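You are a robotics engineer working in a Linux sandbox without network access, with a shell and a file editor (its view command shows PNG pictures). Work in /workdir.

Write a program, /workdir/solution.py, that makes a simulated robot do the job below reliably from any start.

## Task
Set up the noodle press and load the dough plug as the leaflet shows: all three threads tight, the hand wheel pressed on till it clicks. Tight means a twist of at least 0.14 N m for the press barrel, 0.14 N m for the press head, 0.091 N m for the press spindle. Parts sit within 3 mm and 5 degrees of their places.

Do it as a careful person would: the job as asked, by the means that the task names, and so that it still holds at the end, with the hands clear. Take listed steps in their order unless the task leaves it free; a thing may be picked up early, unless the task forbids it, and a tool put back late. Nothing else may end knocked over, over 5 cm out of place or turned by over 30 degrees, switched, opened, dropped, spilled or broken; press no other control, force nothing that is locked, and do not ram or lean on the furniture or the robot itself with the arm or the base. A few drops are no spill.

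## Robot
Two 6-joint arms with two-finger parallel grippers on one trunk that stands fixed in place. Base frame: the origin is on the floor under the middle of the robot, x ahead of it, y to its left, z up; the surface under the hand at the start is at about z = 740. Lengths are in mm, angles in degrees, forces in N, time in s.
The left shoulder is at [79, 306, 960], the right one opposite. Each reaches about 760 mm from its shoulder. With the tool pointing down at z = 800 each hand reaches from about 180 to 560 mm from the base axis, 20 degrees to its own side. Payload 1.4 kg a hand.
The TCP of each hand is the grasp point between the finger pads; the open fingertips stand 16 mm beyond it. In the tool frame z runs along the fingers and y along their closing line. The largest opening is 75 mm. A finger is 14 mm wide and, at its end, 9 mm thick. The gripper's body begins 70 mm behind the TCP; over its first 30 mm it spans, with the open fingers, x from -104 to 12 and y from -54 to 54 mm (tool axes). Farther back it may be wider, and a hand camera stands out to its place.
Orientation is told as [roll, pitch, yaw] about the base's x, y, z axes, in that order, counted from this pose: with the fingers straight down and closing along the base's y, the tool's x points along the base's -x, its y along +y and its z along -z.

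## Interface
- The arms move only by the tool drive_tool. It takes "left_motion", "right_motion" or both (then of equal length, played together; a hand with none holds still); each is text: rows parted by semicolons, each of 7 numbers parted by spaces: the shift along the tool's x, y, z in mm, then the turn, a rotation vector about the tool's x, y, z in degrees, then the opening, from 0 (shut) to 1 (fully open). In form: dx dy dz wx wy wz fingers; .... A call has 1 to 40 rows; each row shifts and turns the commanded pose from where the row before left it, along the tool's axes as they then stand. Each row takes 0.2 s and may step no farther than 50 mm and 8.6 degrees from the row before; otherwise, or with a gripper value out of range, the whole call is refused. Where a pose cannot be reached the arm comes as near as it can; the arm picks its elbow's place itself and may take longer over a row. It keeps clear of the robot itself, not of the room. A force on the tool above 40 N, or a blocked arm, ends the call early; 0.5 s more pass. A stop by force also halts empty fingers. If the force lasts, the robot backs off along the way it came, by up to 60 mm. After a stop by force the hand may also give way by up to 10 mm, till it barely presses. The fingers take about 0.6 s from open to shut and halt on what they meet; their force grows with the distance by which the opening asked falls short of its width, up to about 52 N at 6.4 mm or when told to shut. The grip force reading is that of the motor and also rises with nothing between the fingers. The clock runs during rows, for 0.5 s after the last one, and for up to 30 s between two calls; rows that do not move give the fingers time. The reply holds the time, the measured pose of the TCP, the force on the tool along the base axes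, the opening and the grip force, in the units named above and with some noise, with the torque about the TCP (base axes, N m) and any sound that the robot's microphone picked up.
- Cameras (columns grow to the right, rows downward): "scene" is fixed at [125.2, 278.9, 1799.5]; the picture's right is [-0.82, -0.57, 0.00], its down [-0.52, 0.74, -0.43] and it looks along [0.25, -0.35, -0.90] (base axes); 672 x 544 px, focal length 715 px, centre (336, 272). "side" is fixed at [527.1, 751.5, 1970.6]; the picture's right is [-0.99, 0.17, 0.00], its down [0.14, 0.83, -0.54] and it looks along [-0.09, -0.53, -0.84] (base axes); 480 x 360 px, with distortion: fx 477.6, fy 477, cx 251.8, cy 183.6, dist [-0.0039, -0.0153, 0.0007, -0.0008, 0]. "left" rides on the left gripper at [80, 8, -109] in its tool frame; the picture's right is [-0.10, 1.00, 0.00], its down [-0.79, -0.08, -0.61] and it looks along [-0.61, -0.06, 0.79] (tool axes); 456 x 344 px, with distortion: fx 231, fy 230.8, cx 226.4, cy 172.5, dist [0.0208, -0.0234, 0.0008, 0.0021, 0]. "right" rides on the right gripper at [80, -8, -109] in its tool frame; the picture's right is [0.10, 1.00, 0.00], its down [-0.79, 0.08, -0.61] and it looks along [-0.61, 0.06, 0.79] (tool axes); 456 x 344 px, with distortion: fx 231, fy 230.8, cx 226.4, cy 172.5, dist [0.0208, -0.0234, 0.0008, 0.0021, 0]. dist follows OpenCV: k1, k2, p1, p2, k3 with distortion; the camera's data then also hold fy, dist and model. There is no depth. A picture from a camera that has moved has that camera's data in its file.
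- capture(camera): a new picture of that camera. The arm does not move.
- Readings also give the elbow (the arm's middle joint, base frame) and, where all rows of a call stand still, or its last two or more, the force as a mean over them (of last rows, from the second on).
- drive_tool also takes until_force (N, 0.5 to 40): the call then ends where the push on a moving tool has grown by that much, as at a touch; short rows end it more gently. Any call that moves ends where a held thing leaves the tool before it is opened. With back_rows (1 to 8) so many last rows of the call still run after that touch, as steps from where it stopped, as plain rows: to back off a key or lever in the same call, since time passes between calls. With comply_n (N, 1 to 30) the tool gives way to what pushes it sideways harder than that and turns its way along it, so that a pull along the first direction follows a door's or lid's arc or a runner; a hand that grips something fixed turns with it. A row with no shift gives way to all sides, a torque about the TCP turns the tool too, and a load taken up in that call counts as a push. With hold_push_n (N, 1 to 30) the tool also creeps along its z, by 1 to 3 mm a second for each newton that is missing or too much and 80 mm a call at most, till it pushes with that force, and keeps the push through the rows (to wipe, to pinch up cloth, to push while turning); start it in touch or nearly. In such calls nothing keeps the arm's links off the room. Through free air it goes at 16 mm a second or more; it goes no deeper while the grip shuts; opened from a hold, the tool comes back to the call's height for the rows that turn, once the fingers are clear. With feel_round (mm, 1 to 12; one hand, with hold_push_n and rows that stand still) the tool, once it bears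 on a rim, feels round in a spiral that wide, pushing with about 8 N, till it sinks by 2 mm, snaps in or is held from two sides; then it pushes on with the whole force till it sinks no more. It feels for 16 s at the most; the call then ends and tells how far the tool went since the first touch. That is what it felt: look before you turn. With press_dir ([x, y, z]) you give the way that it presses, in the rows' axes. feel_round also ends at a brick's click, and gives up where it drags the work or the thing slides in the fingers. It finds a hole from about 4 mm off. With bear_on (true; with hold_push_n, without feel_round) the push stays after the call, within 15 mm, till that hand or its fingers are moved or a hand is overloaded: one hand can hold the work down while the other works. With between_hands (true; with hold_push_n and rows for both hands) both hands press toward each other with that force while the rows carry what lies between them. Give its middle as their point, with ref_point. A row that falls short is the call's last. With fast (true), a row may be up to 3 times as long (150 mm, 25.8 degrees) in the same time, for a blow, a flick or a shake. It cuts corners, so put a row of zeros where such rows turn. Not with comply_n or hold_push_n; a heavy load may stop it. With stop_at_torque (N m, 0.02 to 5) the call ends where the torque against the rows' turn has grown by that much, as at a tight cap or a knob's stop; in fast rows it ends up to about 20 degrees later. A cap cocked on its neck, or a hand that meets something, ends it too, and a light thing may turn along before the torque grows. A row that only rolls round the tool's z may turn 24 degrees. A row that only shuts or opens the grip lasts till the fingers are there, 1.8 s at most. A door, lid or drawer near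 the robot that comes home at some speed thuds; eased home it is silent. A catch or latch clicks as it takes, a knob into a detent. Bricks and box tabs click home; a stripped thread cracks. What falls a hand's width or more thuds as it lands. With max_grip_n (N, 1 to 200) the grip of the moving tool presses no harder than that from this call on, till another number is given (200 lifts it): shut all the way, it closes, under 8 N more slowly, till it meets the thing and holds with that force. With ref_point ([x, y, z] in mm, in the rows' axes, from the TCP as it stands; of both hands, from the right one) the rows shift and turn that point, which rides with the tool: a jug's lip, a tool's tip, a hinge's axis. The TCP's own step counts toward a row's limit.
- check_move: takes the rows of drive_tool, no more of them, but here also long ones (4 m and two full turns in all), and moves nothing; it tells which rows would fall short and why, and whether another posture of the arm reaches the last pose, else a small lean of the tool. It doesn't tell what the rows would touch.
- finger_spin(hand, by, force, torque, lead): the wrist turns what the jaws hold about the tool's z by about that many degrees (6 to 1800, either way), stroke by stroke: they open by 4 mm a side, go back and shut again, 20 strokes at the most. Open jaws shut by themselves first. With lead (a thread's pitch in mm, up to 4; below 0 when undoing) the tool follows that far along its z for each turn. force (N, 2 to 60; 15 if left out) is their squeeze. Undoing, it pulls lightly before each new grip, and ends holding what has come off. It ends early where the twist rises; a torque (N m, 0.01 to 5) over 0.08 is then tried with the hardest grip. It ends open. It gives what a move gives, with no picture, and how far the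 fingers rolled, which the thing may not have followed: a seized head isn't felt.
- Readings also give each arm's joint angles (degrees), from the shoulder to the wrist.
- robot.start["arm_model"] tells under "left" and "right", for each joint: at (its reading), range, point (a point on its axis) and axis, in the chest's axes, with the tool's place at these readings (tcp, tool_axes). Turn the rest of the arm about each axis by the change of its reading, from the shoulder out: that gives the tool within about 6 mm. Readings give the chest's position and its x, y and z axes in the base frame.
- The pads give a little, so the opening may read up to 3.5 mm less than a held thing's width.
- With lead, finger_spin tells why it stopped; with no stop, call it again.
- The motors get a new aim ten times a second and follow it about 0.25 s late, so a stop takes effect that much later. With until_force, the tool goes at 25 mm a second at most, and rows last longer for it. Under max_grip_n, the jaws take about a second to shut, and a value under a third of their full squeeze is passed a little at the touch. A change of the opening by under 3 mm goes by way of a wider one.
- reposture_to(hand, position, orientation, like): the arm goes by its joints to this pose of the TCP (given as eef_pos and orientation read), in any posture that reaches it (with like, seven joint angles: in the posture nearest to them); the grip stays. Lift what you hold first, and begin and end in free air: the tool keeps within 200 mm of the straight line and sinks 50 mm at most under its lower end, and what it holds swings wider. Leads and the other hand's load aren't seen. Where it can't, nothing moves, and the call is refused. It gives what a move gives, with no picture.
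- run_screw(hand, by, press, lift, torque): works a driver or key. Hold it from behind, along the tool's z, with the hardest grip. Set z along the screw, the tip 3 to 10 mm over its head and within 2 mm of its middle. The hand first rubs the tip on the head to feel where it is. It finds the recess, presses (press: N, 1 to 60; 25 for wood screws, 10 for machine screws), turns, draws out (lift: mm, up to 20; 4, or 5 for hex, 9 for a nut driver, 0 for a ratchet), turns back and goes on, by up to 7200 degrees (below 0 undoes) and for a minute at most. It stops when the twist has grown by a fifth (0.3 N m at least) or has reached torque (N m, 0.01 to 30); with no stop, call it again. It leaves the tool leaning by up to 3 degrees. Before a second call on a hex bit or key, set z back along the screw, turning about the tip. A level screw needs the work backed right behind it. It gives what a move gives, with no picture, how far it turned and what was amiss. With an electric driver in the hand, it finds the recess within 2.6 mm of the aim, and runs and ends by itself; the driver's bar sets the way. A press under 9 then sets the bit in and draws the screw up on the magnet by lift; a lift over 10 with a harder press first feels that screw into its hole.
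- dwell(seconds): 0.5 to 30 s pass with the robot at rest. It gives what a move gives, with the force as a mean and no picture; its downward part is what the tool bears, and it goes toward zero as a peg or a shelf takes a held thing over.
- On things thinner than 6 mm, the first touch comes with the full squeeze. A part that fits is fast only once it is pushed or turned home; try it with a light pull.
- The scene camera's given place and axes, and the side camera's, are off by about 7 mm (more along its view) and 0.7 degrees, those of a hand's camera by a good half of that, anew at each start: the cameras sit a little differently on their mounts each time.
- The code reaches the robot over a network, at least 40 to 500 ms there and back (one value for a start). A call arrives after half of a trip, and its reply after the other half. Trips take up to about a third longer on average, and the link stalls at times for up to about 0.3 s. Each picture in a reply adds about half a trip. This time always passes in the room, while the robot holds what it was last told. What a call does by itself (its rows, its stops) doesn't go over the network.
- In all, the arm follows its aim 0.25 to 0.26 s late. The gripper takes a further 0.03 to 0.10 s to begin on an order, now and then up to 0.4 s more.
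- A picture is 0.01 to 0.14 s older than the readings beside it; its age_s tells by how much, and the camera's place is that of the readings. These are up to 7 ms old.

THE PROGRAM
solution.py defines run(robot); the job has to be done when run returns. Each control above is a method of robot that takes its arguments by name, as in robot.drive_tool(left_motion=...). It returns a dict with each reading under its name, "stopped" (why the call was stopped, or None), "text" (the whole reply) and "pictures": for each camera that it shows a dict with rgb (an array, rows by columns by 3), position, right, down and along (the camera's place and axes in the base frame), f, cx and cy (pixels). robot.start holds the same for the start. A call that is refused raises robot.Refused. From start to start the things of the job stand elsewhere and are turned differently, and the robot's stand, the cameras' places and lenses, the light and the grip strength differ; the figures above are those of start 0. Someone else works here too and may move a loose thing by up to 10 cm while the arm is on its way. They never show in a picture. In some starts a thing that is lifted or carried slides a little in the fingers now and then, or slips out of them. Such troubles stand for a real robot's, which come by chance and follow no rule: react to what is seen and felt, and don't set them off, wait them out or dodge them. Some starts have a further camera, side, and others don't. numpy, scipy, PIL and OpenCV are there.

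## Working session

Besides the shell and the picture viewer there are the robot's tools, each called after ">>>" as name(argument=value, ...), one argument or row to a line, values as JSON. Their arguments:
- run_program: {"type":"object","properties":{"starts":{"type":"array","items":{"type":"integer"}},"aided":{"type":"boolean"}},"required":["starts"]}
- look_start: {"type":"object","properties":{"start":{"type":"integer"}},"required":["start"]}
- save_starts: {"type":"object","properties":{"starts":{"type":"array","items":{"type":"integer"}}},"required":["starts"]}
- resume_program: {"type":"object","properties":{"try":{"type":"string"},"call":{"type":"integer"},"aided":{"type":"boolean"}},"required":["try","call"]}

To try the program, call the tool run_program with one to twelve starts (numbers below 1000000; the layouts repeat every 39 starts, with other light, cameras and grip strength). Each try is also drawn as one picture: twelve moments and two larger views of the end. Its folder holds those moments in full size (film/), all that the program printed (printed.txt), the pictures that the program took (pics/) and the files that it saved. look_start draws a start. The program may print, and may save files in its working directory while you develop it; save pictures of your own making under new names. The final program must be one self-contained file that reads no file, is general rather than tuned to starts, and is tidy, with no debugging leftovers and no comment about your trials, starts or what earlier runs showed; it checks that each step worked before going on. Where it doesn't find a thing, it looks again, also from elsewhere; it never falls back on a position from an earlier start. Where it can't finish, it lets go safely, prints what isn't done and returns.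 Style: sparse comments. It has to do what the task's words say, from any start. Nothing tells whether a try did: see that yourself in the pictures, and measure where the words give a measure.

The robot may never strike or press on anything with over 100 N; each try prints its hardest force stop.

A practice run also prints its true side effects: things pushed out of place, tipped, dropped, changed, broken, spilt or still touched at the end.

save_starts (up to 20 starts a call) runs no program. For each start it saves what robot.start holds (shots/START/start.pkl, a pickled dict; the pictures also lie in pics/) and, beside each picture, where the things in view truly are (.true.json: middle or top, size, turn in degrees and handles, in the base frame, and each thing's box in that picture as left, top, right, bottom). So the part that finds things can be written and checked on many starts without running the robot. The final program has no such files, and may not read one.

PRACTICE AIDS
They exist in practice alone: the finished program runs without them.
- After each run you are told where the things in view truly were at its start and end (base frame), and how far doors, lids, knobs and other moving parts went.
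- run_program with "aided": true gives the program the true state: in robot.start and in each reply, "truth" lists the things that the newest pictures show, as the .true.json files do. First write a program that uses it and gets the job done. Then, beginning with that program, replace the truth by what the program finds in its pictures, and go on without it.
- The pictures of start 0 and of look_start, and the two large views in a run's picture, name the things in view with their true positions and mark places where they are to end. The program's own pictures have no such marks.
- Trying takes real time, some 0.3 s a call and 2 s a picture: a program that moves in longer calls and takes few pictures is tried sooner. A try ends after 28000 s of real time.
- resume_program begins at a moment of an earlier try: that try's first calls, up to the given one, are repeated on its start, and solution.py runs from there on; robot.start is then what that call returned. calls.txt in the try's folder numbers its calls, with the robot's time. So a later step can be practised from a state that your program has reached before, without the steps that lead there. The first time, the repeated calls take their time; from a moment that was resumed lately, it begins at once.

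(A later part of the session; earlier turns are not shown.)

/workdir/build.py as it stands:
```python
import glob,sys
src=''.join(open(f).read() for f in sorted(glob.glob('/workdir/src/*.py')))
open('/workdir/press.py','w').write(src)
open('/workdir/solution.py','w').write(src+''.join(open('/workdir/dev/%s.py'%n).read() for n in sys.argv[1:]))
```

```bash
cd /workdir; cp tmp/solution_053.py solution.py; for s in 259 258 261 263 267 271; do echo "== $s pics $(ls runs/056_start$s/pics | wc -l)"; awk '/======== cradle/{f=1} f' runs/056_start$s/trace.txt | grep "DROP\|search\|examine\|take_hold [lr]" | awk '{$2="";print}' | cut -c1-150; done
```

```text
== 259 pics 282
304  take_hold right tilt28 q[56 65 52 34 102 22] left[3.9 -0.6 2.7 0.2 0.3 -0.2]
307  search !! cradle cpu72
319  examine q0.86/534 best0.86 of 320 0.83 [395.4 157.6 738.1] y49 l0.4 cpu93
319  search !! True [395.4 157.6 738.1] y49 l0.4 true[401 157 740] t0 err[-5.7 1.1 -1.9] cpu93
330  take_hold right tilt28 q[55 61 61 28 95 7] left[0.9 -0.2 1.6 -0.1 0.1 0.1]
336  DROP r54 yaw45
338  search !! cradle cpu97
349  examine q0.51/397 best0.82 of 70 0.00 None cpu125
361  examine q0.66/65 best0.73 of 228 0.59 [457.6 -283.2 747.2] y14 l6.4 cpu145
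373  examine q0.37/533 best0.64 of 128 0.50 [374.9 -234.7 790.6] y48 l7.8 cpu159
385  examine q0.57/530 best0.82 of 153 0.46 [556.9 -13.6 768.6] y63 l2.2 cpu173
385  search !! False [444.5 -225.9 740.0] y0 l0.0 true[450 -319 708] t153 err[-5.6 93.3 32.0] cpu173
== 258 pics 180
205  take_hold left tilt28 q[9 25 130 -3 79 -20] left[-0.3 0.7 -0.4 0.1 -0.1 0.3]
211  DROP r29 yaw11
213  search !! cradle cpu59
225  examine q0.67/515 best0.69 of 235 0.66 [411.4 -127.4 783.1] y56 l0.6 cpu90
239  examine q0.41/320 best0.76 of 257 0.67 [411.3 -127.0 782.3] y56 l0.1 cpu115
251  examine q0.68/501 best0.70 of 271 0.68 [411.5 -127.6 782.6] y56 l0.1 cpu133
264  examine q0.52/316 best0.82 of 171 0.00 None cpu145
264  search !! False [401.8 -111.1 740.0] y0 l0.0 true[380 -125 774] t180 err[22.3 13.7 -34.0] cpu145
== 261 pics 228
203  take_hold left tilt0 q[40 19 139 21 90 -26] left[-0.7 -0.2 -0.2 0.3 0.0 0.1]
209  DROP r14 yaw55
211  search !! cradle cpu55
223  examine q0.80/519 best0.84 of 460 0.82 [281.4 -111.2 782.3] y41 l0.2 cpu100
223  search !! True [281.4 -111.2 782.3] y41 l0.2 true[280 -112 783] t0 err[1.6 0.7 -0.7] cpu100
234  take_hold right tilt0 q[47 22 119 37 90 -40] left[0.8 -0.3 0.8 -0.1 0.1 0.1]
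240  DROP r46 yaw54
242  search !! cradle cpu105
253  examine q0.73/395 best0.86 of 395 0.85 [308.7 -217.0 751.1] y11 l16.0 cpu149
253  search !! True [308.7 -217.0 751.1] y11 l16.0 true[309 -218 725] t16 err[-0.4 1.3 26.1] cpu149
266  take_hold right tilt14 q[10 26 125 29 76 -2] left[0.4 -0.0 -1.1 0.0 0.1 0.2]
272  DROP r54 yaw78
274  search !! cradle cpu155
285  examine q0.49/437 best0.69 of 120 0.53 [268.2 -166.2 746.5] y10 l6.3 cpu180
303  examine q0.37/520 best0.79 of 177 0.56 [281.4 -165.7 743.3] y-6 l2.7 cpu209
316  examine q0.56/409 best0.83 of 128 0.00 None cpu219
339  examine q0.39/277 best0.72 of 193 0.51 [282.8 -168.4 751.8] y-8 l9.5 cpu250
339  search !! False [278.2 -169.7 740.0] y0 l0.0 true[270 -189 737] t68 err[7.7 19.1 3.0] cpu250
== 263 pics 228
221  take_hold left tilt0 q[-16 45 93 42 90 14] left[1.6 -0.2 1.7 -0.0 0.3 0.1]
227  DROP r6 yaw62
229  search !! cradle cpu60
240  examine q0.71/467 best0.84 of 460 0.82 [389.1 37.2 781.9] y66 l0.1 cpu108
240  search !! True [389.1 37.2 781.9] y66 l0.1 true[390 37 783] t0 err[-1.2 0.3 -1.1] cpu108
253  take_hold left tilt0 q[36 49 73 57 89 28] left[-1.0 -0.2 0.9 -0.2 0.1 -0.1]
259  DROP r41 yaw24
261  search !! cradle cpu112
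272  examine q0.69/364 best0.85 of 335 0.83 [450.3 99.1 758.0] y18 l24.7 cpu151
272  search !! True [450.3 99.1 758.0] y18 l24.7 true[451 102 717] t25 err[-1.1 -3.1 41.0] cpu151
286  take_hold left tilt7 q[18 45 90 44 83 100] left[-0.3 -0.2 -0.6 -0.1 0.1 0.2]
292  DROP r17 yaw12
294  search !! cradle cpu156
305  examine q0.52/298 best0.81 of 310 0.52 [425.6 34.8 782.4] y24 l0.5 cpu194
322  examine q0.42/217 best0.86 of 368 0.61 [421.0 10.8 786.3] y1 l5.3 cpu226
333  examine q0.57/124 best0.86 of 196 0.56 [395.7 25.0 747.0] y7 l5.3 cpu242
345  examine q0.56/417 best0.71 of 196 0.53 [417.7 26.2 801.5] y120 l15.0 cpu263
345  search !! False [397.5 15.2 740.0] y0 l0.0 true[407 16 766] t35 err[-9.7 -1.0 -26.0] cpu263
== 267 pics 186
209  take_hold left tilt10 q[-15 20 135 18 89 -10] left[0.9 -0.3 1.2 0.0 -0.0 0.2]
215  DROP r51 yaw27
218  search !! cradle cpu55
230  examine q0.66/430 best0.77 of 220 0.66 [267.6 -64.2 771.2] y15 l22.2 cpu92
242  examine q0.65/126 best0.79 of 228 0.69 [269.4 -66.7 756.5] y13 l20.3 cpu108
258  examine q0.42/447 best0.81 of 244 0.64 [268.1 -62.3 765.7] y45 l9.8 cpu137
276  examine q0.29/214 best0.84 of 96 0.00 None cpu155
276  search !! False [280.7 -61.8 740.0] y0 l0.0 true[264 -64 740] t36 err[16.8 1.9 0.0] cpu155
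== 271 pics 206
209  take_hold left tilt0 q[-21 39 104 36 91 19] left[-0.8 0.7 -0.7 -0.1 -0.2 0.0]
215  DROP r53 yaw95
217  search !! cradle cpu52
228  examine q0.57/466 best0.63 of 95 0.45 [395.1 47.4 798.8] y-2 l16.3 cpu81
247  examine q0.49/240 best0.73 of 202 0.54 [401.0 -2.0 757.2] y2 l21.2 cpu109
270  examine q0.36/504 best0.79 of 168 0.49 [432.2 9.0 763.9] y33 l7.7 cpu142
298  examine q0.33/492 best0.73 of 217 0.49 [401.4 8.1 754.1] y-1 l15.8 cpu186
298  search !! False [398.4 3.3 740.0] y0 l0.0 true[444 24 730] t146 err[-45.7 -20.7 10.0] cpu186
```

```bash
cd /workdir && cmp solution.py tmp/solution_053.py && echo same && wc solution.py && diff -r src tmp/src_053; ls; ls runs | tail -30
```

```text
same
  2169  13488 107476 solution.py
diff -r src/e_scene.py tmp/src_053/e_scene.py
120,121c120,121
<     def ledges(self, thing, near, radius):
<         """Closely spaced points around a place on which a fallen thing may lie. Only the cradle spans the dish."""
---
>     def ledges(self, near, radius):
>         """Closely spaced points around a place on which a fallen thing may lie."""
131c131
<         return points[(heights < TABLE + (45 if thing.kind == "cradle" else 29)) & self.is_open(points)]
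---
>         return points[(heights < TABLE + 29) & self.is_open(points)]
diff -r src/f_finding.py tmp/src_053/f_finding.py
307c307
<         spots, tilts = self.scene.ledges(thing, near, radius), (0, *RESTS.get(thing.kind, ()), *leaning)
---
>         spots, tilts = self.scene.ledges(near, radius), (0, *RESTS.get(thing.kind, ()), *leaning)
build.py
dev
mont.py
pics
press.py
runs
shots
solution.py
src
start0
tmp
054_start246
054_start247
054_start248
054_start249
054_start250
054_start251
054_start252
054_start253
054_start254
054_start255
054_start256
054_start257
055_start258
055_start259
055_start260
055_start261
055_start262
055_start263
055_start264
055_start266
055_start267
055_start268
055_start270
055_start271
056_start258
056_start259
056_start261
056_start263
056_start267
056_start271
```

```bash
cd /workdir && python build.py && diff solution.py tmp/solution_053.py; python -m py_compile solution.py && echo compiled; grep -n -i -E "truth|open\(|pickle|imwrite|\.save|debug|harness|trial|start [0-9]" solution.py | head -20; grep -n "^import\|^from" solution.py; grep -c "#" solution.py; cp solution.py tmp/solution_057.py; cp -r src tmp/src_057
```

```text
886,887c886,887
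<     def ledges(self, thing, near, radius):
<         """Closely spaced points around a place on which a fallen thing may lie. Only the cradle spans the dish."""
---
>     def ledges(self, near, radius):
>         """Closely spaced points around a place on which a fallen thing may lie."""
897c897
<         return points[(heights < TABLE + (45 if thing.kind == "cradle" else 29)) & self.is_open(points)]
---
>         return points[(heights < TABLE + 29) & self.is_open(points)]
1300c1300
<         spots, tilts = self.scene.ledges(thing, near, radius), (0, *RESTS.get(thing.kind, ()), *leaning)
---
>         spots, tilts = self.scene.ledges(near, radius), (0, *RESTS.get(thing.kind, ()), *leaning)
compiled
758:    def open(self, opening):
877:    def is_open(self, points):
897:        return points[(heights < TABLE + (45 if thing.kind == "cradle" else 29)) & self.is_open(points)]
1214:            if len(options) < 3 and self.scene.is_open(place[:3, 3]):
1271:                if score > 0.08 and self.scene.is_open(place[:3, 3]) and not self.scene.is_taken(place, 0, thing)]
1309:        if not (self.scene.is_open(apply(place, thing.shape.hull)).mean() > 0.5 and self.scene.can_rest(thing, place)):
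1734:        arm.open(self.step.width + 10)
1827:            arm.open(step.opening)
1993:        arm.open(step.opening)
2102:                arm.open(step.opening)
2156:                    arm.open(arm.manner.opening)
5:import functools
6:import itertools
7:import math
8:from dataclasses import astuple, dataclass, replace
10:import cv2
11:import numpy as np
12:from scipy.ndimage import gaussian_filter, maximum_filter
13:from scipy.signal import fftconvolve
14:from scipy.sparse.csgraph import dijkstra
32
```

>>> run_program(
  starts=[272,273,274,275,276,277,278,279,280,281],
  aided=false,
)

```text
start 272: the program ran to its end; ended at 1323 s after 531 calls; force stops 0; side effects: none; picture: runs/057_start272/film.png
truly, at the start (base frame, mm): press foot middle [345.0, -196.0, 756.0], turned -92.0 degrees; noodle dish middle [373.0, -34.0, 754.0], turned -177.0 degrees; press leg middle [538.0, 169.0, 790.0], turned -110.0 degrees; press leg middle [521.0, 121.0, 790.0], turned -110.0 degrees; press leg middle [504.0, 74.0, 790.0], turned -110.0 degrees; press cradle middle [351.0, 145.0, 748.0], turned -172.0 degrees; noodle die middle [496.0, -292.0, 749.0], turned -87.0 degrees; dough plug middle [458.0, -605.0, 760.0], turned 115.0 degrees; piston middle [437.0, -511.0, 755.0], turned 101.0 degrees; press barrel middle [482.0, -389.0, 778.0], turned 113.0 degrees; press head middle [308.0, -408.0, 757.0], turned -80.0 degrees; press spindle middle [517.0, 3.0, 767.0], turned 161.0 degrees; hand wheel middle [499.0, -96.0, 753.0], turned 155.0 degrees; chilli paste pot middle [294.0, 405.0, 753.0], turned -90.0 degrees; pot cap middle [384.0, 405.0, 745.0], turned -90.0 degrees; steamed leaf parcel middle [289.0, 533.0, 753.0], turned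 -93.0 degrees
truly, at the end (base frame, mm): press foot middle [345.0, -196.0, 756.0], turned -93.0 degrees; noodle dish middle [343.0, -196.0, 768.0], turned -139.0 degrees; press leg middle [314.0, -138.0, 798.0], turned -158.0 degrees; press leg middle [310.0, -252.0, 798.0], turned -164.0 degrees; press leg middle [411.0, -199.0, 798.0], turned -134.0 degrees; press cradle middle [336.0, -210.0, 837.0], turned 147.0 degrees; noodle die middle [344.0, -197.0, 846.0], turned -70.0 degrees; dough plug middle [342.0, -195.0, 875.0], turned 125.0 degrees; piston middle [345.0, -196.0, 910.0], turned 150.0 degrees; press barrel middle [345.0, -196.0, 876.0], turned 148.0 degrees; press head middle [345.0, -196.0, 923.0], turned -28.0 degrees; press spindle middle [345.0, -196.0, 954.0], turned -95.0 degrees; hand wheel middle [345.0, -196.0, 984.0], turned 168.0 degrees; chilli paste pot middle [294.0, 405.0, 753.0], turned -90.0 degrees; pot cap middle [384.0, 405.0, 745.0], turned -90.0 degrees; dough saucer middle [314.0, -530.0, 747.0], turned -90.0 degrees

start 273: the program ran to its end; ended at 1218 s after 576 calls; force stops 0; side effects: none; picture: runs/057_start273/film.png
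truly, at the start (base frame, mm): press foot middle [457.0, -86.0, 756.0], turned -77.0 degrees; noodle dish middle [419.0, 141.0, 754.0], turned -158.0 degrees; press leg middle [581.0, 226.0, 790.0], turned -102.0 degrees; press leg middle [571.0, 177.0, 790.0], turned -102.0 degrees; press leg middle [561.0, 128.0, 790.0], turned -102.0 degrees; press cradle middle [447.0, 354.0, 748.0], turned 168.0 degrees; noodle die middle [323.0, -229.0, 749.0], turned -102.0 degrees; dough plug middle [307.0, -378.0, 760.0], turned 117.0 degrees; piston middle [310.0, -304.0, 755.0], turned 23.0 degrees; press barrel middle [395.0, -324.0, 778.0], turned 10.0 degrees; press head middle [428.0, -244.0, 757.0], turned 6.0 degrees; press spindle middle [313.0, 32.0, 767.0], turned 55.0 degrees; hand wheel middle [553.0, -372.0, 753.0], turned -79.0 degrees; chilli paste pot middle [344.0, 505.0, 753.0], turned -90.0 degrees; pot cap middle [434.0, 505.0, 745.0], turned -90.0 degrees; dough saucer middle [364.0, -430.0, 747.0], turned -90.0 degrees
truly, at the end (base frame, mm): press foot middle [457.0, -86.0, 756.0], turned -77.0 degrees; noodle dish middle [456.0, -84.0, 768.0], turned 121.0 degrees; press leg middle [412.0, -37.0, 799.0], turned -127.0 degrees; press leg middle [437.0, -148.0, 799.0], turned -145.0 degrees; press leg middle [521.0, -71.0, 798.0], turned -135.0 degrees; press cradle middle [452.0, -101.0, 837.0], turned 162.0 degrees; noodle die middle [457.0, -85.0, 846.0], turned -91.0 degrees; dough plug middle [455.0, -87.0, 875.0], turned -166.0 degrees; piston middle [456.0, -86.0, 910.0], turned 66.0 degrees; press barrel middle [457.0, -85.0, 876.0], turned 92.0 degrees; press head middle [457.0, -85.0, 923.0], turned 76.0 degrees; press spindle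 middle [457.0, -85.0, 954.0], turned 72.0 degrees; hand wheel middle [457.0, -86.0, 984.0], turned -59.0 degrees; dough saucer middle [364.0, -430.0, 747.0], turned -90.0 degrees; chilli paste pot middle [344.0, 505.0, 753.0], turned -90.0 degrees; pot cap middle [434.0, 505.0, 745.0], turned -90.0 degrees

start 274: the program ran to its end; ended at 1204 s after 550 calls; force stops 0; side effects: none; picture: runs/057_start274/film.png
truly, at the start (base frame, mm): press foot middle [336.0, 0.0, 756.0], turned -99.0 degrees; noodle dish middle [314.0, 160.0, 754.0], turned -90.0 degrees; press leg middle [537.0, 281.0, 790.0], turned -100.0 degrees; press leg middle [528.0, 232.0, 790.0], turned -100.0 degrees; press leg middle [519.0, 183.0, 790.0], turned -100.0 degrees; press cradle middle [378.0, 311.0, 748.0], turned 74.0 degrees; noodle die middle [307.0, -153.0, 749.0], turned -157.0 degrees; dough plug middle [357.0, -266.0, 760.0], turned 3.0 degrees; piston middle [289.0, -254.0, 755.0], turned -133.0 degrees; press barrel middle [497.0, 19.0, 778.0], turned 111.0 degrees; press head middle [566.0, -267.0, 757.0], turned -175.0 degrees; press spindle middle [236.0, 156.0, 767.0], turned -124.0 degrees; hand wheel middle [459.0, -199.0, 753.0], turned 160.0 degrees; pin rack middle [523.0, 208.0, 753.0], turned -100.0 degrees; dough saucer middle [314.0, -380.0, 747.0], turned -90.0 degrees; leaflet middle [692.0, 12.0, 873.0], turned -90.0 degrees
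truly, at the end (base frame, mm): press foot middle [336.0, 0.0, 756.0], turned -99.0 degrees; noodle dish middle [335.0, 0.0, 768.0], turned -169.0 degrees; press leg middle [312.0, 62.0, 798.0], turned -152.0 degrees; press leg middle [294.0, -51.0, 799.0], turned -162.0 degrees; press leg middle [401.0, -11.0, 799.0], turned -126.0 degrees; press cradle middle [331.0, 15.0, 837.0], turned 20.0 degrees; noodle die middle [336.0, 0.0, 846.0], turned -138.0 degrees; dough plug middle [335.0, -2.0, 875.0], turned 43.0 degrees; piston middle [336.0, -1.0, 910.0], turned -131.0 degrees; press barrel middle [336.0, 0.0, 876.0], turned 141.0 degrees; press head middle [337.0, 0.0, 923.0], turned -81.0 degrees; hand wheel middle [337.0, 0.0, 984.0], turned -162.0 degrees; dough saucer middle [314.0, -380.0, 747.0], turned -90.0 degrees; chilli paste pot middle [294.0, 555.0, 753.0], turned -90.0 degrees; pot cap middle [384.0, 555.0, 745.0], turned -90.0 degrees; steamed leaf parcel middle [289.0, 683.0, 753.0], turned -93.0 degrees

start 275: the program ran to its end; ended at 1342 s after 606 calls; force stops 0; side effects: none; picture: runs/057_start275/film.png
truly, at the start (base frame, mm): press foot middle [431.0, -39.0, 756.0], turned -11.0 degrees; noodle dish middle [353.0, 242.0, 754.0], turned 88.0 degrees; press leg middle [452.0, 273.0, 790.0], turned -72.0 degrees; press leg middle [467.0, 226.0, 790.0], turned -72.0 degrees; press leg middle [483.0, 178.0, 790.0], turned -72.0 degrees; press cradle middle [467.0, 424.0, 748.0], turned 10.0 degrees; noodle die middle [321.0, -194.0, 749.0], turned -63.0 degrees; dough plug middle [398.0, -190.0, 760.0], turned 83.0 degrees; piston middle [333.0, -278.0, 755.0], turned 131.0 degrees; press barrel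 middle [592.0, -284.0, 778.0], turned -129.0 degrees; press head middle [480.0, -204.0, 757.0], turned -13.0 degrees; press spindle middle [656.0, 252.0, 767.0], turned 105.0 degrees; hand wheel middle [586.0, -112.0, 753.0], turned -48.0 degrees; chilli paste pot middle [344.0, 555.0, 753.0], turned -90.0 degrees; pot cap middle [434.0, 555.0, 745.0], turned -90.0 degrees; dough saucer middle [364.0, -380.0, 747.0], turned -90.0 degrees
truly, at the end (base frame, mm): press foot middle [431.0, -39.0, 756.0], turned -11.0 degrees; noodle dish middle [431.0, -37.0, 768.0], turned 39.0 degrees; press leg middle [443.0, 26.0, 799.0], turned -99.0 degrees; press leg middle [368.0, -60.0, 798.0], turned -72.0 degrees; press leg middle [481.0, -82.0, 798.0], turned -128.0 degrees; press cradle middle [434.0, -23.0, 837.0], turned -11.0 degrees; noodle die middle [430.0, -39.0, 846.0], turned -44.0 degrees; dough plug middle [428.0, -40.0, 875.0], turned 108.0 degrees; piston middle [431.0, -39.0, 910.0], turned 158.0 degrees; press barrel middle [431.0, -39.0, 876.0], turned -50.0 degrees; press head middle [431.0, -39.0, 923.0], turned 62.0 degrees; press spindle middle [430.0, -39.0, 954.0], turned 129.0 degrees; hand wheel middle [430.0, -39.0, 984.0], turned -56.0 degrees; dough saucer middle [364.0, -380.0, 747.0], turned -90.0 degrees; chilli paste pot middle [344.0, 555.0, 753.0], turned -90.0 degrees; pot cap middle [434.0, 555.0, 745.0], turned -90.0 degrees

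start 276: the program ran to its end; ended at 1208 s after 529 calls; force stops 0; side effects: none; picture: runs/057_start276/film.png
truly, at the start (base frame, mm): press foot middle [300.0, -40.0, 756.0], turned 88.0 degrees; noodle dish middle [294.0, 192.0, 754.0], turned 100.0 degrees; press leg middle [470.0, 243.0, 790.0], turned -99.0 degrees; press leg middle [462.0, 194.0, 790.0], turned -99.0 degrees; press leg middle [454.0, 145.0, 790.0], turned -99.0 degrees; press cradle middle [295.0, 343.0, 748.0], turned 20.0 degrees; noodle die middle [448.0, 25.0, 749.0], turned 106.0 degrees; dough plug middle [381.0, -448.0, 760.0], turned -166.0 degrees; piston middle [356.0, -297.0, 755.0], turned -99.0 degrees; press barrel middle [473.0, -350.0, 778.0], turned -48.0 degrees; press head middle [452.0, -129.0, 757.0], turned 126.0 degrees; press spindle middle [351.0, 97.0, 767.0], turned 127.0 degrees; hand wheel middle [324.0, -179.0, 753.0], turned 81.0 degrees; pin rack middle [458.0, 169.0, 753.0], turned -99.0 degrees; dough saucer middle [264.0, -430.0, 747.0], turned -90.0 degrees; leaflet middle [616.0, -20.0, 873.0], turned -90.0 degrees
truly, at the end (base frame, mm): press foot middle [300.0, -40.0, 756.0], turned 88.0 degrees; noodle dish middle [299.0, -40.0, 768.0], turned 133.0 degrees; press leg middle [234.0, -38.0, 798.0], turned -156.0 degrees; press leg middle [335.0, 16.0, 799.0], turned -156.0 degrees; press leg middle [331.0, -98.0, 798.0], turned -157.0 degrees; press cradle middle [309.0, -26.0, 837.0], turned -32.0 degrees; noodle die middle [300.0, -41.0, 846.0], turned 114.0 degrees; piston middle [300.0, -41.0, 910.0], turned -43.0 degrees; press barrel middle [300.0, -40.0, 876.0], turned 9.0 degrees; press head middle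 [300.0, -40.0, 923.0], turned 153.0 degrees; press spindle middle [300.0, -40.0, 954.0], turned -162.0 degrees; hand wheel middle [300.0, -40.0, 984.0], turned 138.0 degrees; dough saucer middle [264.0, -430.0, 747.0], turned -90.0 degrees; chilli paste pot middle [244.0, 505.0, 753.0], turned -90.0 degrees; pot cap middle [334.0, 505.0, 745.0], turned -90.0 degrees; thumb nut middle [439.0, 510.0, 748.0], turned -90.0 degrees

start 277: the program ran to its end; ended at 1290 s after 552 calls; force stops 0; side effects: none; picture: runs/057_start277/film.png
truly, at the start (base frame, mm): press foot middle [295.0, 33.0, 756.0], turned -78.0 degrees; noodle dish middle [299.0, 213.0, 754.0], turned -94.0 degrees; press leg middle [447.0, 425.0, 790.0], turned -83.0 degrees; press leg middle [453.0, 375.0, 790.0], turned -83.0 degrees; press leg middle [460.0, 326.0, 790.0], turned -83.0 degrees; press cradle middle [308.0, 374.0, 748.0], turned -159.0 degrees; noodle die middle [368.0, -197.0, 749.0], turned 7.0 degrees; dough plug middle [418.0, -298.0, 760.0], turned 175.0 degrees; piston middle [236.0, -113.0, 755.0], turned 77.0 degrees; press barrel middle [207.0, -208.0, 778.0], turned -121.0 degrees; press head middle [443.0, -190.0, 757.0], turned 10.0 degrees; press spindle middle [460.0, 163.0, 767.0], turned -15.0 degrees; hand wheel middle [449.0, -53.0, 753.0], turned -113.0 degrees; chilli paste pot middle [244.0, 605.0, 753.0], turned -90.0 degrees; pot cap middle [334.0, 605.0, 745.0], turned -90.0 degrees; dough saucer middle [264.0, -330.0, 747.0], turned -90.0 degrees
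truly, at the end (base frame, mm): press foot middle [295.0, 33.0, 756.0], turned -78.0 degrees; noodle dish middle [294.0, 32.0, 768.0], turned -87.0 degrees; press leg middle [250.0, 83.0, 798.0], turned -166.0 degrees; press leg middle [359.0, 47.0, 798.0], turned -152.0 degrees; press leg middle [274.0, -29.0, 798.0], turned -172.0 degrees; press cradle middle [289.0, 18.0, 837.0], turned 162.0 degrees; noodle die middle [295.0, 33.0, 846.0], turned -9.0 degrees; piston middle [295.0, 34.0, 910.0], turned 98.0 degrees; press barrel middle [294.0, 34.0, 876.0], turned -39.0 degrees; press head middle [294.0, 34.0, 923.0], turned 55.0 degrees; press spindle middle [294.0, 34.0, 954.0], turned -1.0 degrees; hand wheel middle [294.0, 34.0, 984.0], turned -92.0 degrees; dough saucer middle [264.0, -330.0, 747.0], turned -90.0 degrees; pin rack middle [456.0, 350.0, 753.0], turned -83.0 degrees; chilli paste pot middle [244.0, 605.0, 753.0], turned -90.0 degrees; pot cap middle [334.0, 605.0, 745.0], turned -90.0 degrees

start 278: the program ran to its end; ended at 1217 s after 547 calls; force stops 0; side effects: none; picture: runs/057_start278/film.png
truly, at the start (base frame, mm): press foot middle [354.0, 15.0, 756.0], turned -91.0 degrees; noodle dish middle [293.0, 185.0, 754.0], turned -109.0 degrees; press leg middle [521.0, 278.0, 790.0], turned -92.0 degrees; press leg middle [520.0, 228.0, 790.0], turned -92.0 degrees; press leg middle [518.0, 178.0, 790.0], turned -92.0 degrees; press cradle middle [334.0, 350.0, 748.0], turned 132.0 degrees; noodle die middle [454.0, -335.0, 749.0], turned 26.0 degrees; dough plug middle [443.0, -223.0, 760.0], turned -62.0 degrees; piston middle [535.0, 57.0, 755.0], turned 0.0 degrees; press barrel middle [391.0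, -137.0, 778.0], turned -8.0 degrees; press head middle [501.0, -103.0, 757.0], turned -67.0 degrees; press spindle middle [546.0, 387.0, 767.0], turned 59.0 degrees; hand wheel middle [401.0, 166.0, 753.0], turned 164.0 degrees; pin rack middle [519.0, 203.0, 753.0], turned -92.0 degrees; dough saucer middle [314.0, -330.0, 747.0], turned -90.0 degrees; leaflet middle [688.0, 40.0, 873.0], turned -90.0 degrees
truly, at the end (base frame, mm): press foot middle [354.0, 15.0, 756.0], turned -91.0 degrees; noodle dish middle [353.0, 17.0, 768.0], turned -91.0 degrees; press leg middle [322.0, 73.0, 798.0], turned -125.0 degrees; press leg middle [320.0, -42.0, 798.0], turned -101.0 degrees; press leg middle [420.0, 14.0, 798.0], turned -36.0 degrees; press cradle middle [346.0, 30.0, 837.0], turned 29.0 degrees; noodle die middle [354.0, 14.0, 846.0], turned 74.0 degrees; piston middle [354.0, 14.0, 910.0], turned -2.0 degrees; press barrel middle [354.0, 15.0, 876.0], turned 21.0 degrees; press head middle [354.0, 15.0, 923.0], turned -1.0 degrees; press spindle middle [354.0, 15.0, 954.0], turned 71.0 degrees; hand wheel middle [354.0, 15.0, 984.0], turned 168.0 degrees; dough saucer middle [314.0, -330.0, 747.0], turned -90.0 degrees; chilli paste pot middle [294.0, 605.0, 753.0], turned -90.0 degrees; pot cap middle [384.0, 605.0, 745.0], turned -90.0 degrees; thumb nut middle [489.0, 610.0, 748.0], turned -90.0 degrees

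start 279: the program ran to its end; ended at 1278 s after 586 calls; force stops 0; side effects: none; picture: runs/057_start279/film.png
truly, at the start (base frame, mm): press foot middle [363.0, -208.0, 756.0], turned -1.0 degrees; noodle dish middle [399.0, -4.0, 754.0], turned 118.0 degrees; press leg middle [566.0, 265.0, 790.0], turned -87.0 degrees; press leg middle [569.0, 215.0, 790.0], turned -87.0 degrees; press leg middle [571.0, 165.0, 790.0], turned -87.0 degrees; press cradle middle [442.0, 259.0, 748.0], turned -87.0 degrees; noodle die middle [339.0, -375.0, 749.0], turned 108.0 degrees; dough plug middle [324.0, -589.0, 760.0], turned 135.0 degrees; piston middle [441.0, -339.0, 755.0], turned 178.0 degrees; press barrel middle [482.0, -485.0, 778.0], turned 121.0 degrees; press head middle [515.0, -44.0, 757.0], turned 120.0 degrees; press spindle middle [439.0, 97.0, 767.0], turned 31.0 degrees; hand wheel middle [533.0, -280.0, 753.0], turned 85.0 degrees; chilli paste pot middle [344.0, 455.0, 753.0], turned -90.0 degrees; pot cap middle [434.0, 455.0, 745.0], turned -90.0 degrees; dough saucer middle [364.0, -480.0, 747.0], turned -90.0 degrees
truly, at the end (base frame, mm): press foot middle [363.0, -208.0, 756.0], turned -1.0 degrees; noodle dish middle [365.0, -207.0, 768.0], turned 57.0 degrees; press leg middle [364.0, -142.0, 799.0], turned -135.0 degrees; press leg middle [306.0, -240.0, 798.0], turned -157.0 degrees; press leg middle [420.0, -242.0, 798.0], turned -140.0 degrees; press cradle middle [378.0, -216.0, 837.0], turned -121.0 degrees; noodle die middle [363.0, -207.0, 846.0], turned 126.0 degrees; dough plug middle [365.0, -207.0, 875.0], turned 134.0 degrees; piston middle [362.0, -209.0, 910.0], turned -164.0 degrees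; press barrel middle [363.0, -208.0, 876.0], turned 129.0 degrees; press head middle [363.0, -208.0, 923.0], turned 129.0 degrees; press spindle middle [363.0, -208.0, 954.0], turned 53.0 degrees; hand wheel middle [363.0, -208.0, 984.0], turned 44.0 degrees; chilli paste pot middle [344.0, 455.0, 753.0], turned -90.0 degrees; dough saucer middle [364.0, -480.0, 747.0], turned -90.0 degrees; pot cap middle [434.0, 455.0, 745.0], turned -90.0 degrees

start 280: the program ran to its end; ended at 1205 s after 590 calls; force stops 0; side effects: none; picture: runs/057_start280/film.png
truly, at the start (base frame, mm): press foot middle [465.0, -74.0, 756.0], turned 160.0 degrees; noodle dish middle [282.0, 121.0, 754.0], turned 177.0 degrees; press leg middle [479.0, 236.0, 790.0], turned -87.0 degrees; press leg middle [482.0, 186.0, 790.0], turned -87.0 degrees; press leg middle [484.0, 136.0, 790.0], turned -87.0 degrees; press cradle middle [351.0, 324.0, 748.0], turned 95.0 degrees; noodle die middle [264.0, -192.0, 749.0], turned -127.0 degrees; dough plug middle [371.0, -337.0, 760.0], turned -65.0 degrees; piston middle [509.0, -319.0, 755.0], turned 70.0 degrees; press barrel middle [291.0, -104.0, 778.0], turned -128.0 degrees; press head middle [386.0, -261.0, 757.0], turned -94.0 degrees; press spindle middle [313.0, 214.0, 767.0], turned 16.0 degrees; hand wheel middle [551.0, -432.0, 753.0], turned -129.0 degrees; chilli paste pot middle [294.0, 505.0, 753.0], turned -90.0 degrees; pot cap middle [384.0, 505.0, 745.0], turned -90.0 degrees; dough saucer middle [314.0, -430.0, 747.0], turned -90.0 degrees
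truly, at the end (base frame, mm): press foot middle [465.0, -74.0, 756.0], turned 160.0 degrees; noodle dish middle [465.0, -76.0, 768.0], turned 175.0 degrees; press leg middle [422.0, -24.0, 798.0], turned -123.0 degrees; press leg middle [443.0, -136.0, 798.0], turned -139.0 degrees; press leg middle [530.0, -62.0, 798.0], turned -133.0 degrees; press cradle middle [454.0, -62.0, 837.0], turned 40.0 degrees; noodle die middle [465.0, -75.0, 846.0], turned -167.0 degrees; dough plug middle [462.0, -75.0, 875.0], turned -39.0 degrees; piston middle [465.0, -75.0, 910.0], turned 99.0 degrees; press barrel middle [465.0, -74.0, 876.0], turned -109.0 degrees; press head middle [465.0, -74.0, 923.0], turned -25.0 degrees; press spindle middle [465.0, -74.0, 954.0], turned 39.0 degrees; hand wheel middle [465.0, -74.0, 984.0], turned -56.0 degrees; dough saucer middle [314.0, -430.0, 747.0], turned -90.0 degrees; chilli paste pot middle [294.0, 505.0, 753.0], turned -90.0 degrees; pot cap middle [384.0, 505.0, 745.0], turned -90.0 degrees

start 281: the program ran to its end; ended at 1314 s after 658 calls; force stops 0; side effects: none; picture: runs/057_start281/film.png
truly, at the start (base frame, mm): press foot middle [483.0, -173.0, 756.0], turned -110.0 degrees; noodle dish middle [342.0, 1.0, 754.0], turned -85.0 degrees; press leg middle [543.0, 157.0, 790.0], turned -91.0 degrees; press leg middle [542.0, 107.0, 790.0], turned -91.0 degrees; press leg middle [541.0, 57.0, 790.0], turned -91.0 degrees; press cradle middle [410.0, 201.0, 748.0], turned -101.0 degrees; noodle die middle [482.0, -499.0, 749.0], turned 173.0 degrees; dough plug middle [312.0, -285.0, 760.0], turned -82.0 degrees; piston middle [303.0, -409.0, 755.0], turned 61.0 degrees; press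 barrel middle [386.0, -344.0, 778.0], turned 81.0 degrees; press head middle [650.0, -445.0, 757.0], turned 72.0 degrees; press spindle middle [670.0, 130.0, 767.0], turned 70.0 degrees; hand wheel middle [428.0, -427.0, 753.0], turned 76.0 degrees; chilli paste pot middle [344.0, 405.0, 753.0], turned -90.0 degrees; pot cap middle [434.0, 405.0, 745.0], turned -90.0 degrees; steamed leaf parcel middle [339.0, 533.0, 753.0], turned -93.0 degrees
truly, at the end (base frame, mm): press foot middle [483.0, -173.0, 756.0], turned -110.0 degrees; noodle dish middle [483.0, -174.0, 768.0], turned -166.0 degrees; press leg middle [470.0, -108.0, 798.0], turned -90.0 degrees; press leg middle [432.0, -216.0, 798.0], turned -123.0 degrees; press leg middle [545.0, -195.0, 799.0], turned -146.0 degrees; press cradle middle [498.0, -179.0, 837.0], turned -110.0 degrees; noodle die middle [482.0, -173.0, 846.0], turned -145.0 degrees; piston middle [482.0, -173.0, 910.0], turned 99.0 degrees; press barrel middle [483.0, -173.0, 876.0], turned 143.0 degrees; press head middle [483.0, -173.0, 923.0], turned 144.0 degrees; press spindle middle [483.0, -173.0, 954.0], turned 74.0 degrees; hand wheel middle [483.0, -173.0, 984.0], turned 114.0 degrees; chilli paste pot middle [344.0, 405.0, 753.0], turned -90.0 degrees; steamed leaf parcel middle [339.0, 533.0, 753.0], turned -93.0 degrees; dough saucer middle [364.0, -530.0, 747.0], turned -90.0 degrees; pot cap middle [434.0, 405.0, 745.0], turned -90.0 degrees
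```

```bash
cd /workdir; for s in 272 273 274 275 276 277 278 279 280 281; do echo "== $s"; cat runs/057_start$s/printed.txt | head -30; done; ls runs/057_start276; ls runs/057_start276/film; head -5 runs/057_start276/calls.txt; ls dev tmp | head -80
```

```text
== 272
== 273
== 274
== 275
== 276
== 277
== 278
== 279
== 280
== 281
calls.txt
film
film.png
pics
printed.txt
solution.py
00_0s.png
01_42s.png
02_82s.png
03_122s.png
04_213s.png
05_304s.png
06_376s.png
07_527s.png
08_732s.png
09_911s.png
10_1068s.png
11_1208s.png
1 3.5 s drive_tool
2 5.9 s drive_tool
3 6.1 s capture
4 8.5 s drive_tool
5 8.8 s capture
dev:
__pycache__
arm.py
calib.py
cradle.py
data.py
drops.py
ed.py
ex.py
exp1.py
exp_body.py
fake.py
far.py
hand.py
hook.py
kin.py
lib.py
lim.py
probe.py
replay.py
seat.py
shapefit.py
shapes.py
trace.py
vis.py
wraps.py

tmp:
X.pkl
b2.py
body.py
bs.py
c2.py
c3.py
cal.pkl
cal.py
calls.py
ch.py
chk.py
cj.py
cj2.py
cj3.py
cs.py
cs1.pkl
cs2.pkl
d25.py
d25b.py
d25c.py
d41.py
d41b.py
d43.py
d43b.py
d64.py
d9.py
dishfit.py
drift.py
drift2.py
e.py
e1.py
e2.py
e3.py
e4.py
e5.py
e6.py
e7.py
err.py
err2.py
ex.py
ex2.py
fing.pkl
fing.py
fr.py
ft.py
ft2.py
g.py
idst.pkl
idst.py
il.py
k.py
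keep.pkl
```

View /workdir/runs/057_start276/film.png

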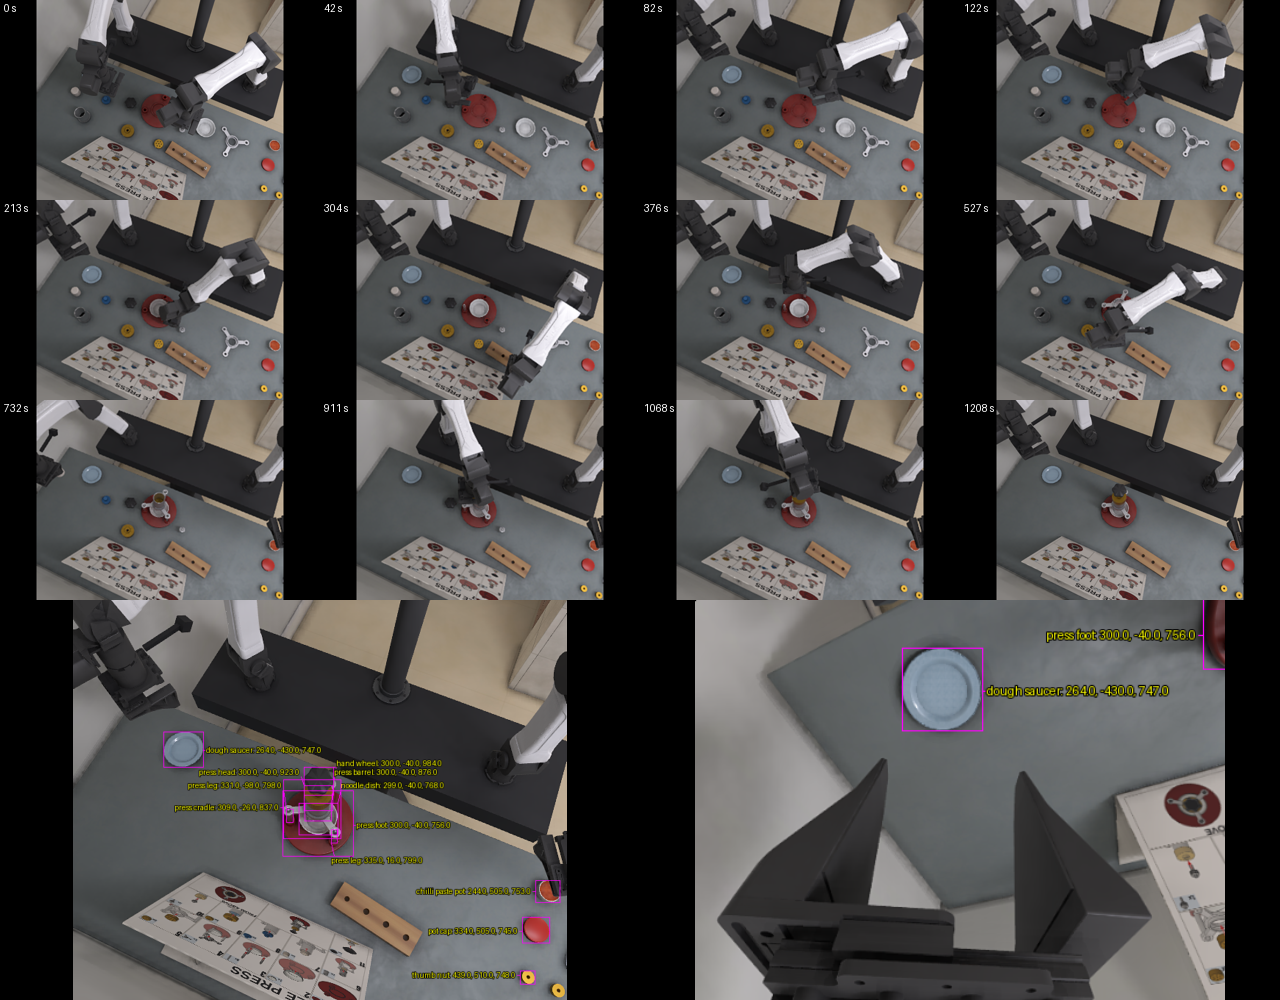

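```bash
cd /workdir && grep -n "print(" solution.py; echo; cat runs/055_start259/printed.txt; cat runs/054_start251/printed.txt; echo; ls runs/057_start276/pics | wc -l; ls runs/057_start276/pics | grep png | tr '\n' ' '; echo; cat mont.py; sed -n 2040,2169p solution.py
```

```text
2120:                print(f"Trying again, as {trouble}.")
2160:                print(f"The {arm.name} hand is not parked, as {trouble}.")
2168:        print(f"Stopped, as {trouble}. Not fitted: {', '.join(step.kind for step, _ in job.to_do())}.")

Trying again, as the right arm stopped in row 20 (right hand): the held thing left the tool; the commanded pose is now the measured one.
Trying again, as the cradle has fallen and was not found.
Trying again, as the cradle could not be reached.
Trying again, as the cradle could not be reached.
Trying again, as the cradle could not be reached.
Trying again, as the cradle could not be reached.
Stopped, as the cradle could not be fitted. Not fitted: cradle, die, barrel, plug, piston, head, spindle, wheel.
Trying again, as the right arm stopped in row 12 (right hand): the held thing left the tool; the commanded pose is now the measured one.

226
000_left.png 000_right.png 000_scene.png 000_side.png 004_right.png 006_right.png 009_right.png 011_right.png 014_right.png 016_right.png 019_right.png 021_right.png 024_right.png 026_right.png 029_right.png 031_right.png 034_right.png 036_right.png 039_right.png 041_right.png 044_right.png 048_left.png 050_left.png 053_left.png 056_left.png 058_left.png 061_left.png 063_left.png 066_left.png 069_left.png 071_left.png 074_left.png 076_left.png 079_left.png 081_left.png 083_left.png 086_left.png 088_left.png 091_left.png 093_left.png 097_left.png 104_left.png 107_left.png 114_left.png 127_left.png 129_left.png 133_left.png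 138_left.png 142_left.png 146_left.png 162_left.png 165_left.png 168_left.png 174_left.png 178_left.png 181_left.png 195_left.png 197_left.png 200_left.png 207_left.png 210_left.png 217_left.png 222_left.png 239_left.png 241_left.png 243_left.png 246_left.png 253_left.png 256_left.png 261_left.png 271_left.png 273_left.png 276_left.png 283_left.png 287_left.png 293_left.png 303_left.png 306_right.png 309_right.png 315_right.png 319_right.png 324_right.png 364_right.png 366_right.png 371_right.png 376_right.png 380_right.png 383_right.png 392_right.png 395_right.png 399_right.png 404_right.png 407_right.png 410_right.png 420_right.png 422_right.png 426_right.png 431_right.png 434_right.png 440_right.png 477_right.png 479_right.png 486_right.png 492_right.png 495_right.png 499_right.png 555_right.png 557_right.png 561_right.png 566_right.png 569_right.png 572_right.png 583_right.png 
import sys,cv2,numpy as np,os
def mont(files,out,cols=3,s=1.0,crop=None):
    ims=[]
    for f in files:
        im=cv2.imread(f) if isinstance(f,str) else f
        if crop: im=im[crop[1]:crop[3],crop[0]:crop[2]]
        im=cv2.resize(im,None,fx=s,fy=s,interpolation=cv2.INTER_CUBIC)
        if isinstance(f,str): cv2.putText(im,os.path.basename(f)[:-4],(5,15),0,.5,(0,255,255),1)
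        ims.append(im)
    H=max(i.shape[0] for i in ims);W=max(i.shape[1] for i in ims)
    ims=[np.pad(i,((0,H-i.shape[0]),(0,W-i.shape[1]),(0,0))) for i in ims]
    while len(ims)%cols: ims.append(ims[0]*0)
    cv2.imwrite(out,np.vstack([np.hstack(ims[i:i+cols]) for i in range(0,len(ims),cols)]))
if __name__=='__main__':
    mont(sys.argv[3:],'tmp/m.png',int(sys.argv[1]),float(sys.argv[2]))
        """Takes a part to its berth, by way of the table if one grasp will not do. Gives the arm that did it."""
        berth = self.berth(step, socket)
        if thing.fitted:
            return self.nearest_arm(thing)
        if thing.screwed_in > 0:
            return self.screw_on(step, thing, berth)
        for _ in range(4):
            if not self.relay(step, thing, berth) or not thing.fallen:
                break
        arm = self.pick(step, thing, berth)
        self.put(arm, step, berth)
        return arm

    def check(self, arm, step, thing, socket):
        """Looks whether a part sits right, and from elsewhere if that is in doubt."""
        guide, yaw, amiss = self.guide(step), heading(inv(self.seat(step, socket)) @ thing.place), []
        thing.place = self.seat(step, socket) @ rz(yaw)
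        for view in itertools.chain([arm.look()], self.eyes.views_of(arm, thing.place, 3)):
            if amiss:
                self.eyes.follow(view, guide)
            thing.place = self.seat(step, socket) @ rz(yaw)
            fit = self.eyes.fit(view, thing, thing.place, SEATED)
            error = inv(thing.place) @ view.pose @ fit.pose
            if (fit.merit() > FAIR_FIT and norm(error[:2, 3]) < 4.5 and abs(error[2, 3]) < 3.5
                    and lean(error) < np.clip(110 / thing.shape.radius, 2, 5)):
                return
            amiss.append((fit, view.pose @ fit.pose))
        seen = [place for fit, place in amiss if fit.merit() > GOOD_FIT]
        if len(seen) > 1 and not step.is_fastened and step.kind != "plug":
            thing.place, thing.carrier = seen[-1], None
            raise Trouble(f"the {step.kind} does not sit right")
        missing = not seen and any(fit.count > 25 and fit.quality < FAIR_FIT for fit, _ in amiss)
        if missing and self.eyes.search(thing) and not thing.carrier:
            raise Trouble(f"the {step.kind} has come off")

    def set_down(self, arm, manner):
        """Puts the load on a free spot, upright if the grip allows."""
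        for tilt, limit in itertools.product(manner.rests(), (10, 30)):
            for halt in halts(self.scene, [arm], arm.load, self.eyes.bare_spots, tilt):
                if self.way_in(arm, manner, halt)[0] < limit:
                    return self.put(arm, manner, halt)
        raise Trouble(f"there is no place to put the {manner.kind} down")

    def find_dropped(self, arm, step, thing, socket):
        """Looks under the hand first. A part that fell over the press may have landed in it."""
        seat, thing.place = self.seat(step, socket), shift(*(arm.tool() @ arm.hold)[:2, 3], TABLE)
        if apart(thing.place, seat) < 40:
            thing.guesses += [seat, shift(z=step.depth - step.seat) @ seat, shift(z=step.entry - step.seat) @ seat]
        self.link.call("dwell", seconds=2)
        if not self.eyes.search(thing):
            raise Trouble(f"the {step.kind} has fallen and was not found")
        if norm((thing.place - seat)[:3, 3]) < 4 and lean(thing.place) < 5 and not step.is_fastened:
            thing.carrier, thing.seated = self.guide(step), True

    def recover(self, step, thing, socket):
        """Frees the hands after a mishap, and looks for what has fallen and at the press."""
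        for arm in self.arms:
            if arm.load and grips(arm, arm.manner) and thing.screwed_in <= 0:
                arm.rise(12, 5)
                self.set_down(arm, arm.manner)
            elif arm.opening < FULL_OPENING:
                dropped = arm.load and thing.screwed_in <= 0
                arm.open(step.opening)
                if self.scene.gauge(arm, arm.opening, thing if dropped else None)(arm.aim) < 12:
                    arm.back_off(step.clearance)
                if dropped:
                    self.find_dropped(arm, step, thing, socket)
        self.find(self.nearest_arm(self.guide(step)), self.guide(step))

    def fit_part(self, step, thing, socket):
        """Tries till the part sits, or till another one has to go first."""
        last = None
        while thing.setbacks < 12:
            try:
                if last:
                    self.recover(step, thing, socket)
                if self.guide(step).fitted and not (thing.fallen and self.spares(thing.kind)):
                    self.check(self.transfer(step, thing, socket), step, thing, socket)
                return
            except Trouble as trouble:
                print(f"Trying again, as {trouble}.")
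                thing.setbacks += 3 if str(trouble) == last else 1
                last = str(trouble)
        raise Trouble(f"the {step.kind} could not be fitted")

    def spares(self, kind):
        """The upright parts of a kind that have not been taken yet."""
        return [thing for thing in self.scene.all(kind) if thing not in self.parts.values() and not thing.fallen]

    def next_part(self, task):
        """A leg that has fallen waits till the others are out of its way."""
        kind, thing = task[0].kind, self.parts[task]
        if thing and not (thing.fallen and self.spares(kind)):
            return thing
        things = self.spares(kind) or [thing for thing in self.scene.all(kind) if thing not in self.parts.values()]
        if not things:
            things = [self.scene.add(kind, self.scene.all("foot")[0].place)]
            if not self.eyes.search(things[0], elsewhere=True):
                raise Trouble(f"the {kind} was not found")
        return min(things, key=lambda thing: thing.place[1, 3])

    def assemble(self):
        self.eyes.prepare()
        foot = self.scene.all("foot")[0].place
        sockets = sorted(range(3), key=lambda i: -apart(foot @ shift(*SOCKETS[i]), self.arms[1].base))
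        while self.to_do():
            step, index = task = self.to_do()[0]
            self.parts[task] = self.next_part(task)
            self.fit_part(step, self.parts[task], sockets[index])

    def withdraw(self):
        """Lowers whatever is still held till it stands on something, lets go and takes the hands away."""
        for arm in self.arms:
            try:
                if arm.load:
                    arm.lower(arm.load.place[2, 3] - TABLE + 10)
                    arm.open(arm.manner.opening)
                    arm.back_off(50)
                self.scene.park(arm)
            except Trouble as trouble:
                print(f"The {arm.name} hand is not parked, as {trouble}.")


def run(robot):
    job = Job(robot)
    try:
        job.assemble()
    except Trouble as trouble:
        print(f"Stopped, as {trouble}. Not fitted: {', '.join(step.kind for step, _ in job.to_do())}.")
    job.withdraw()
```

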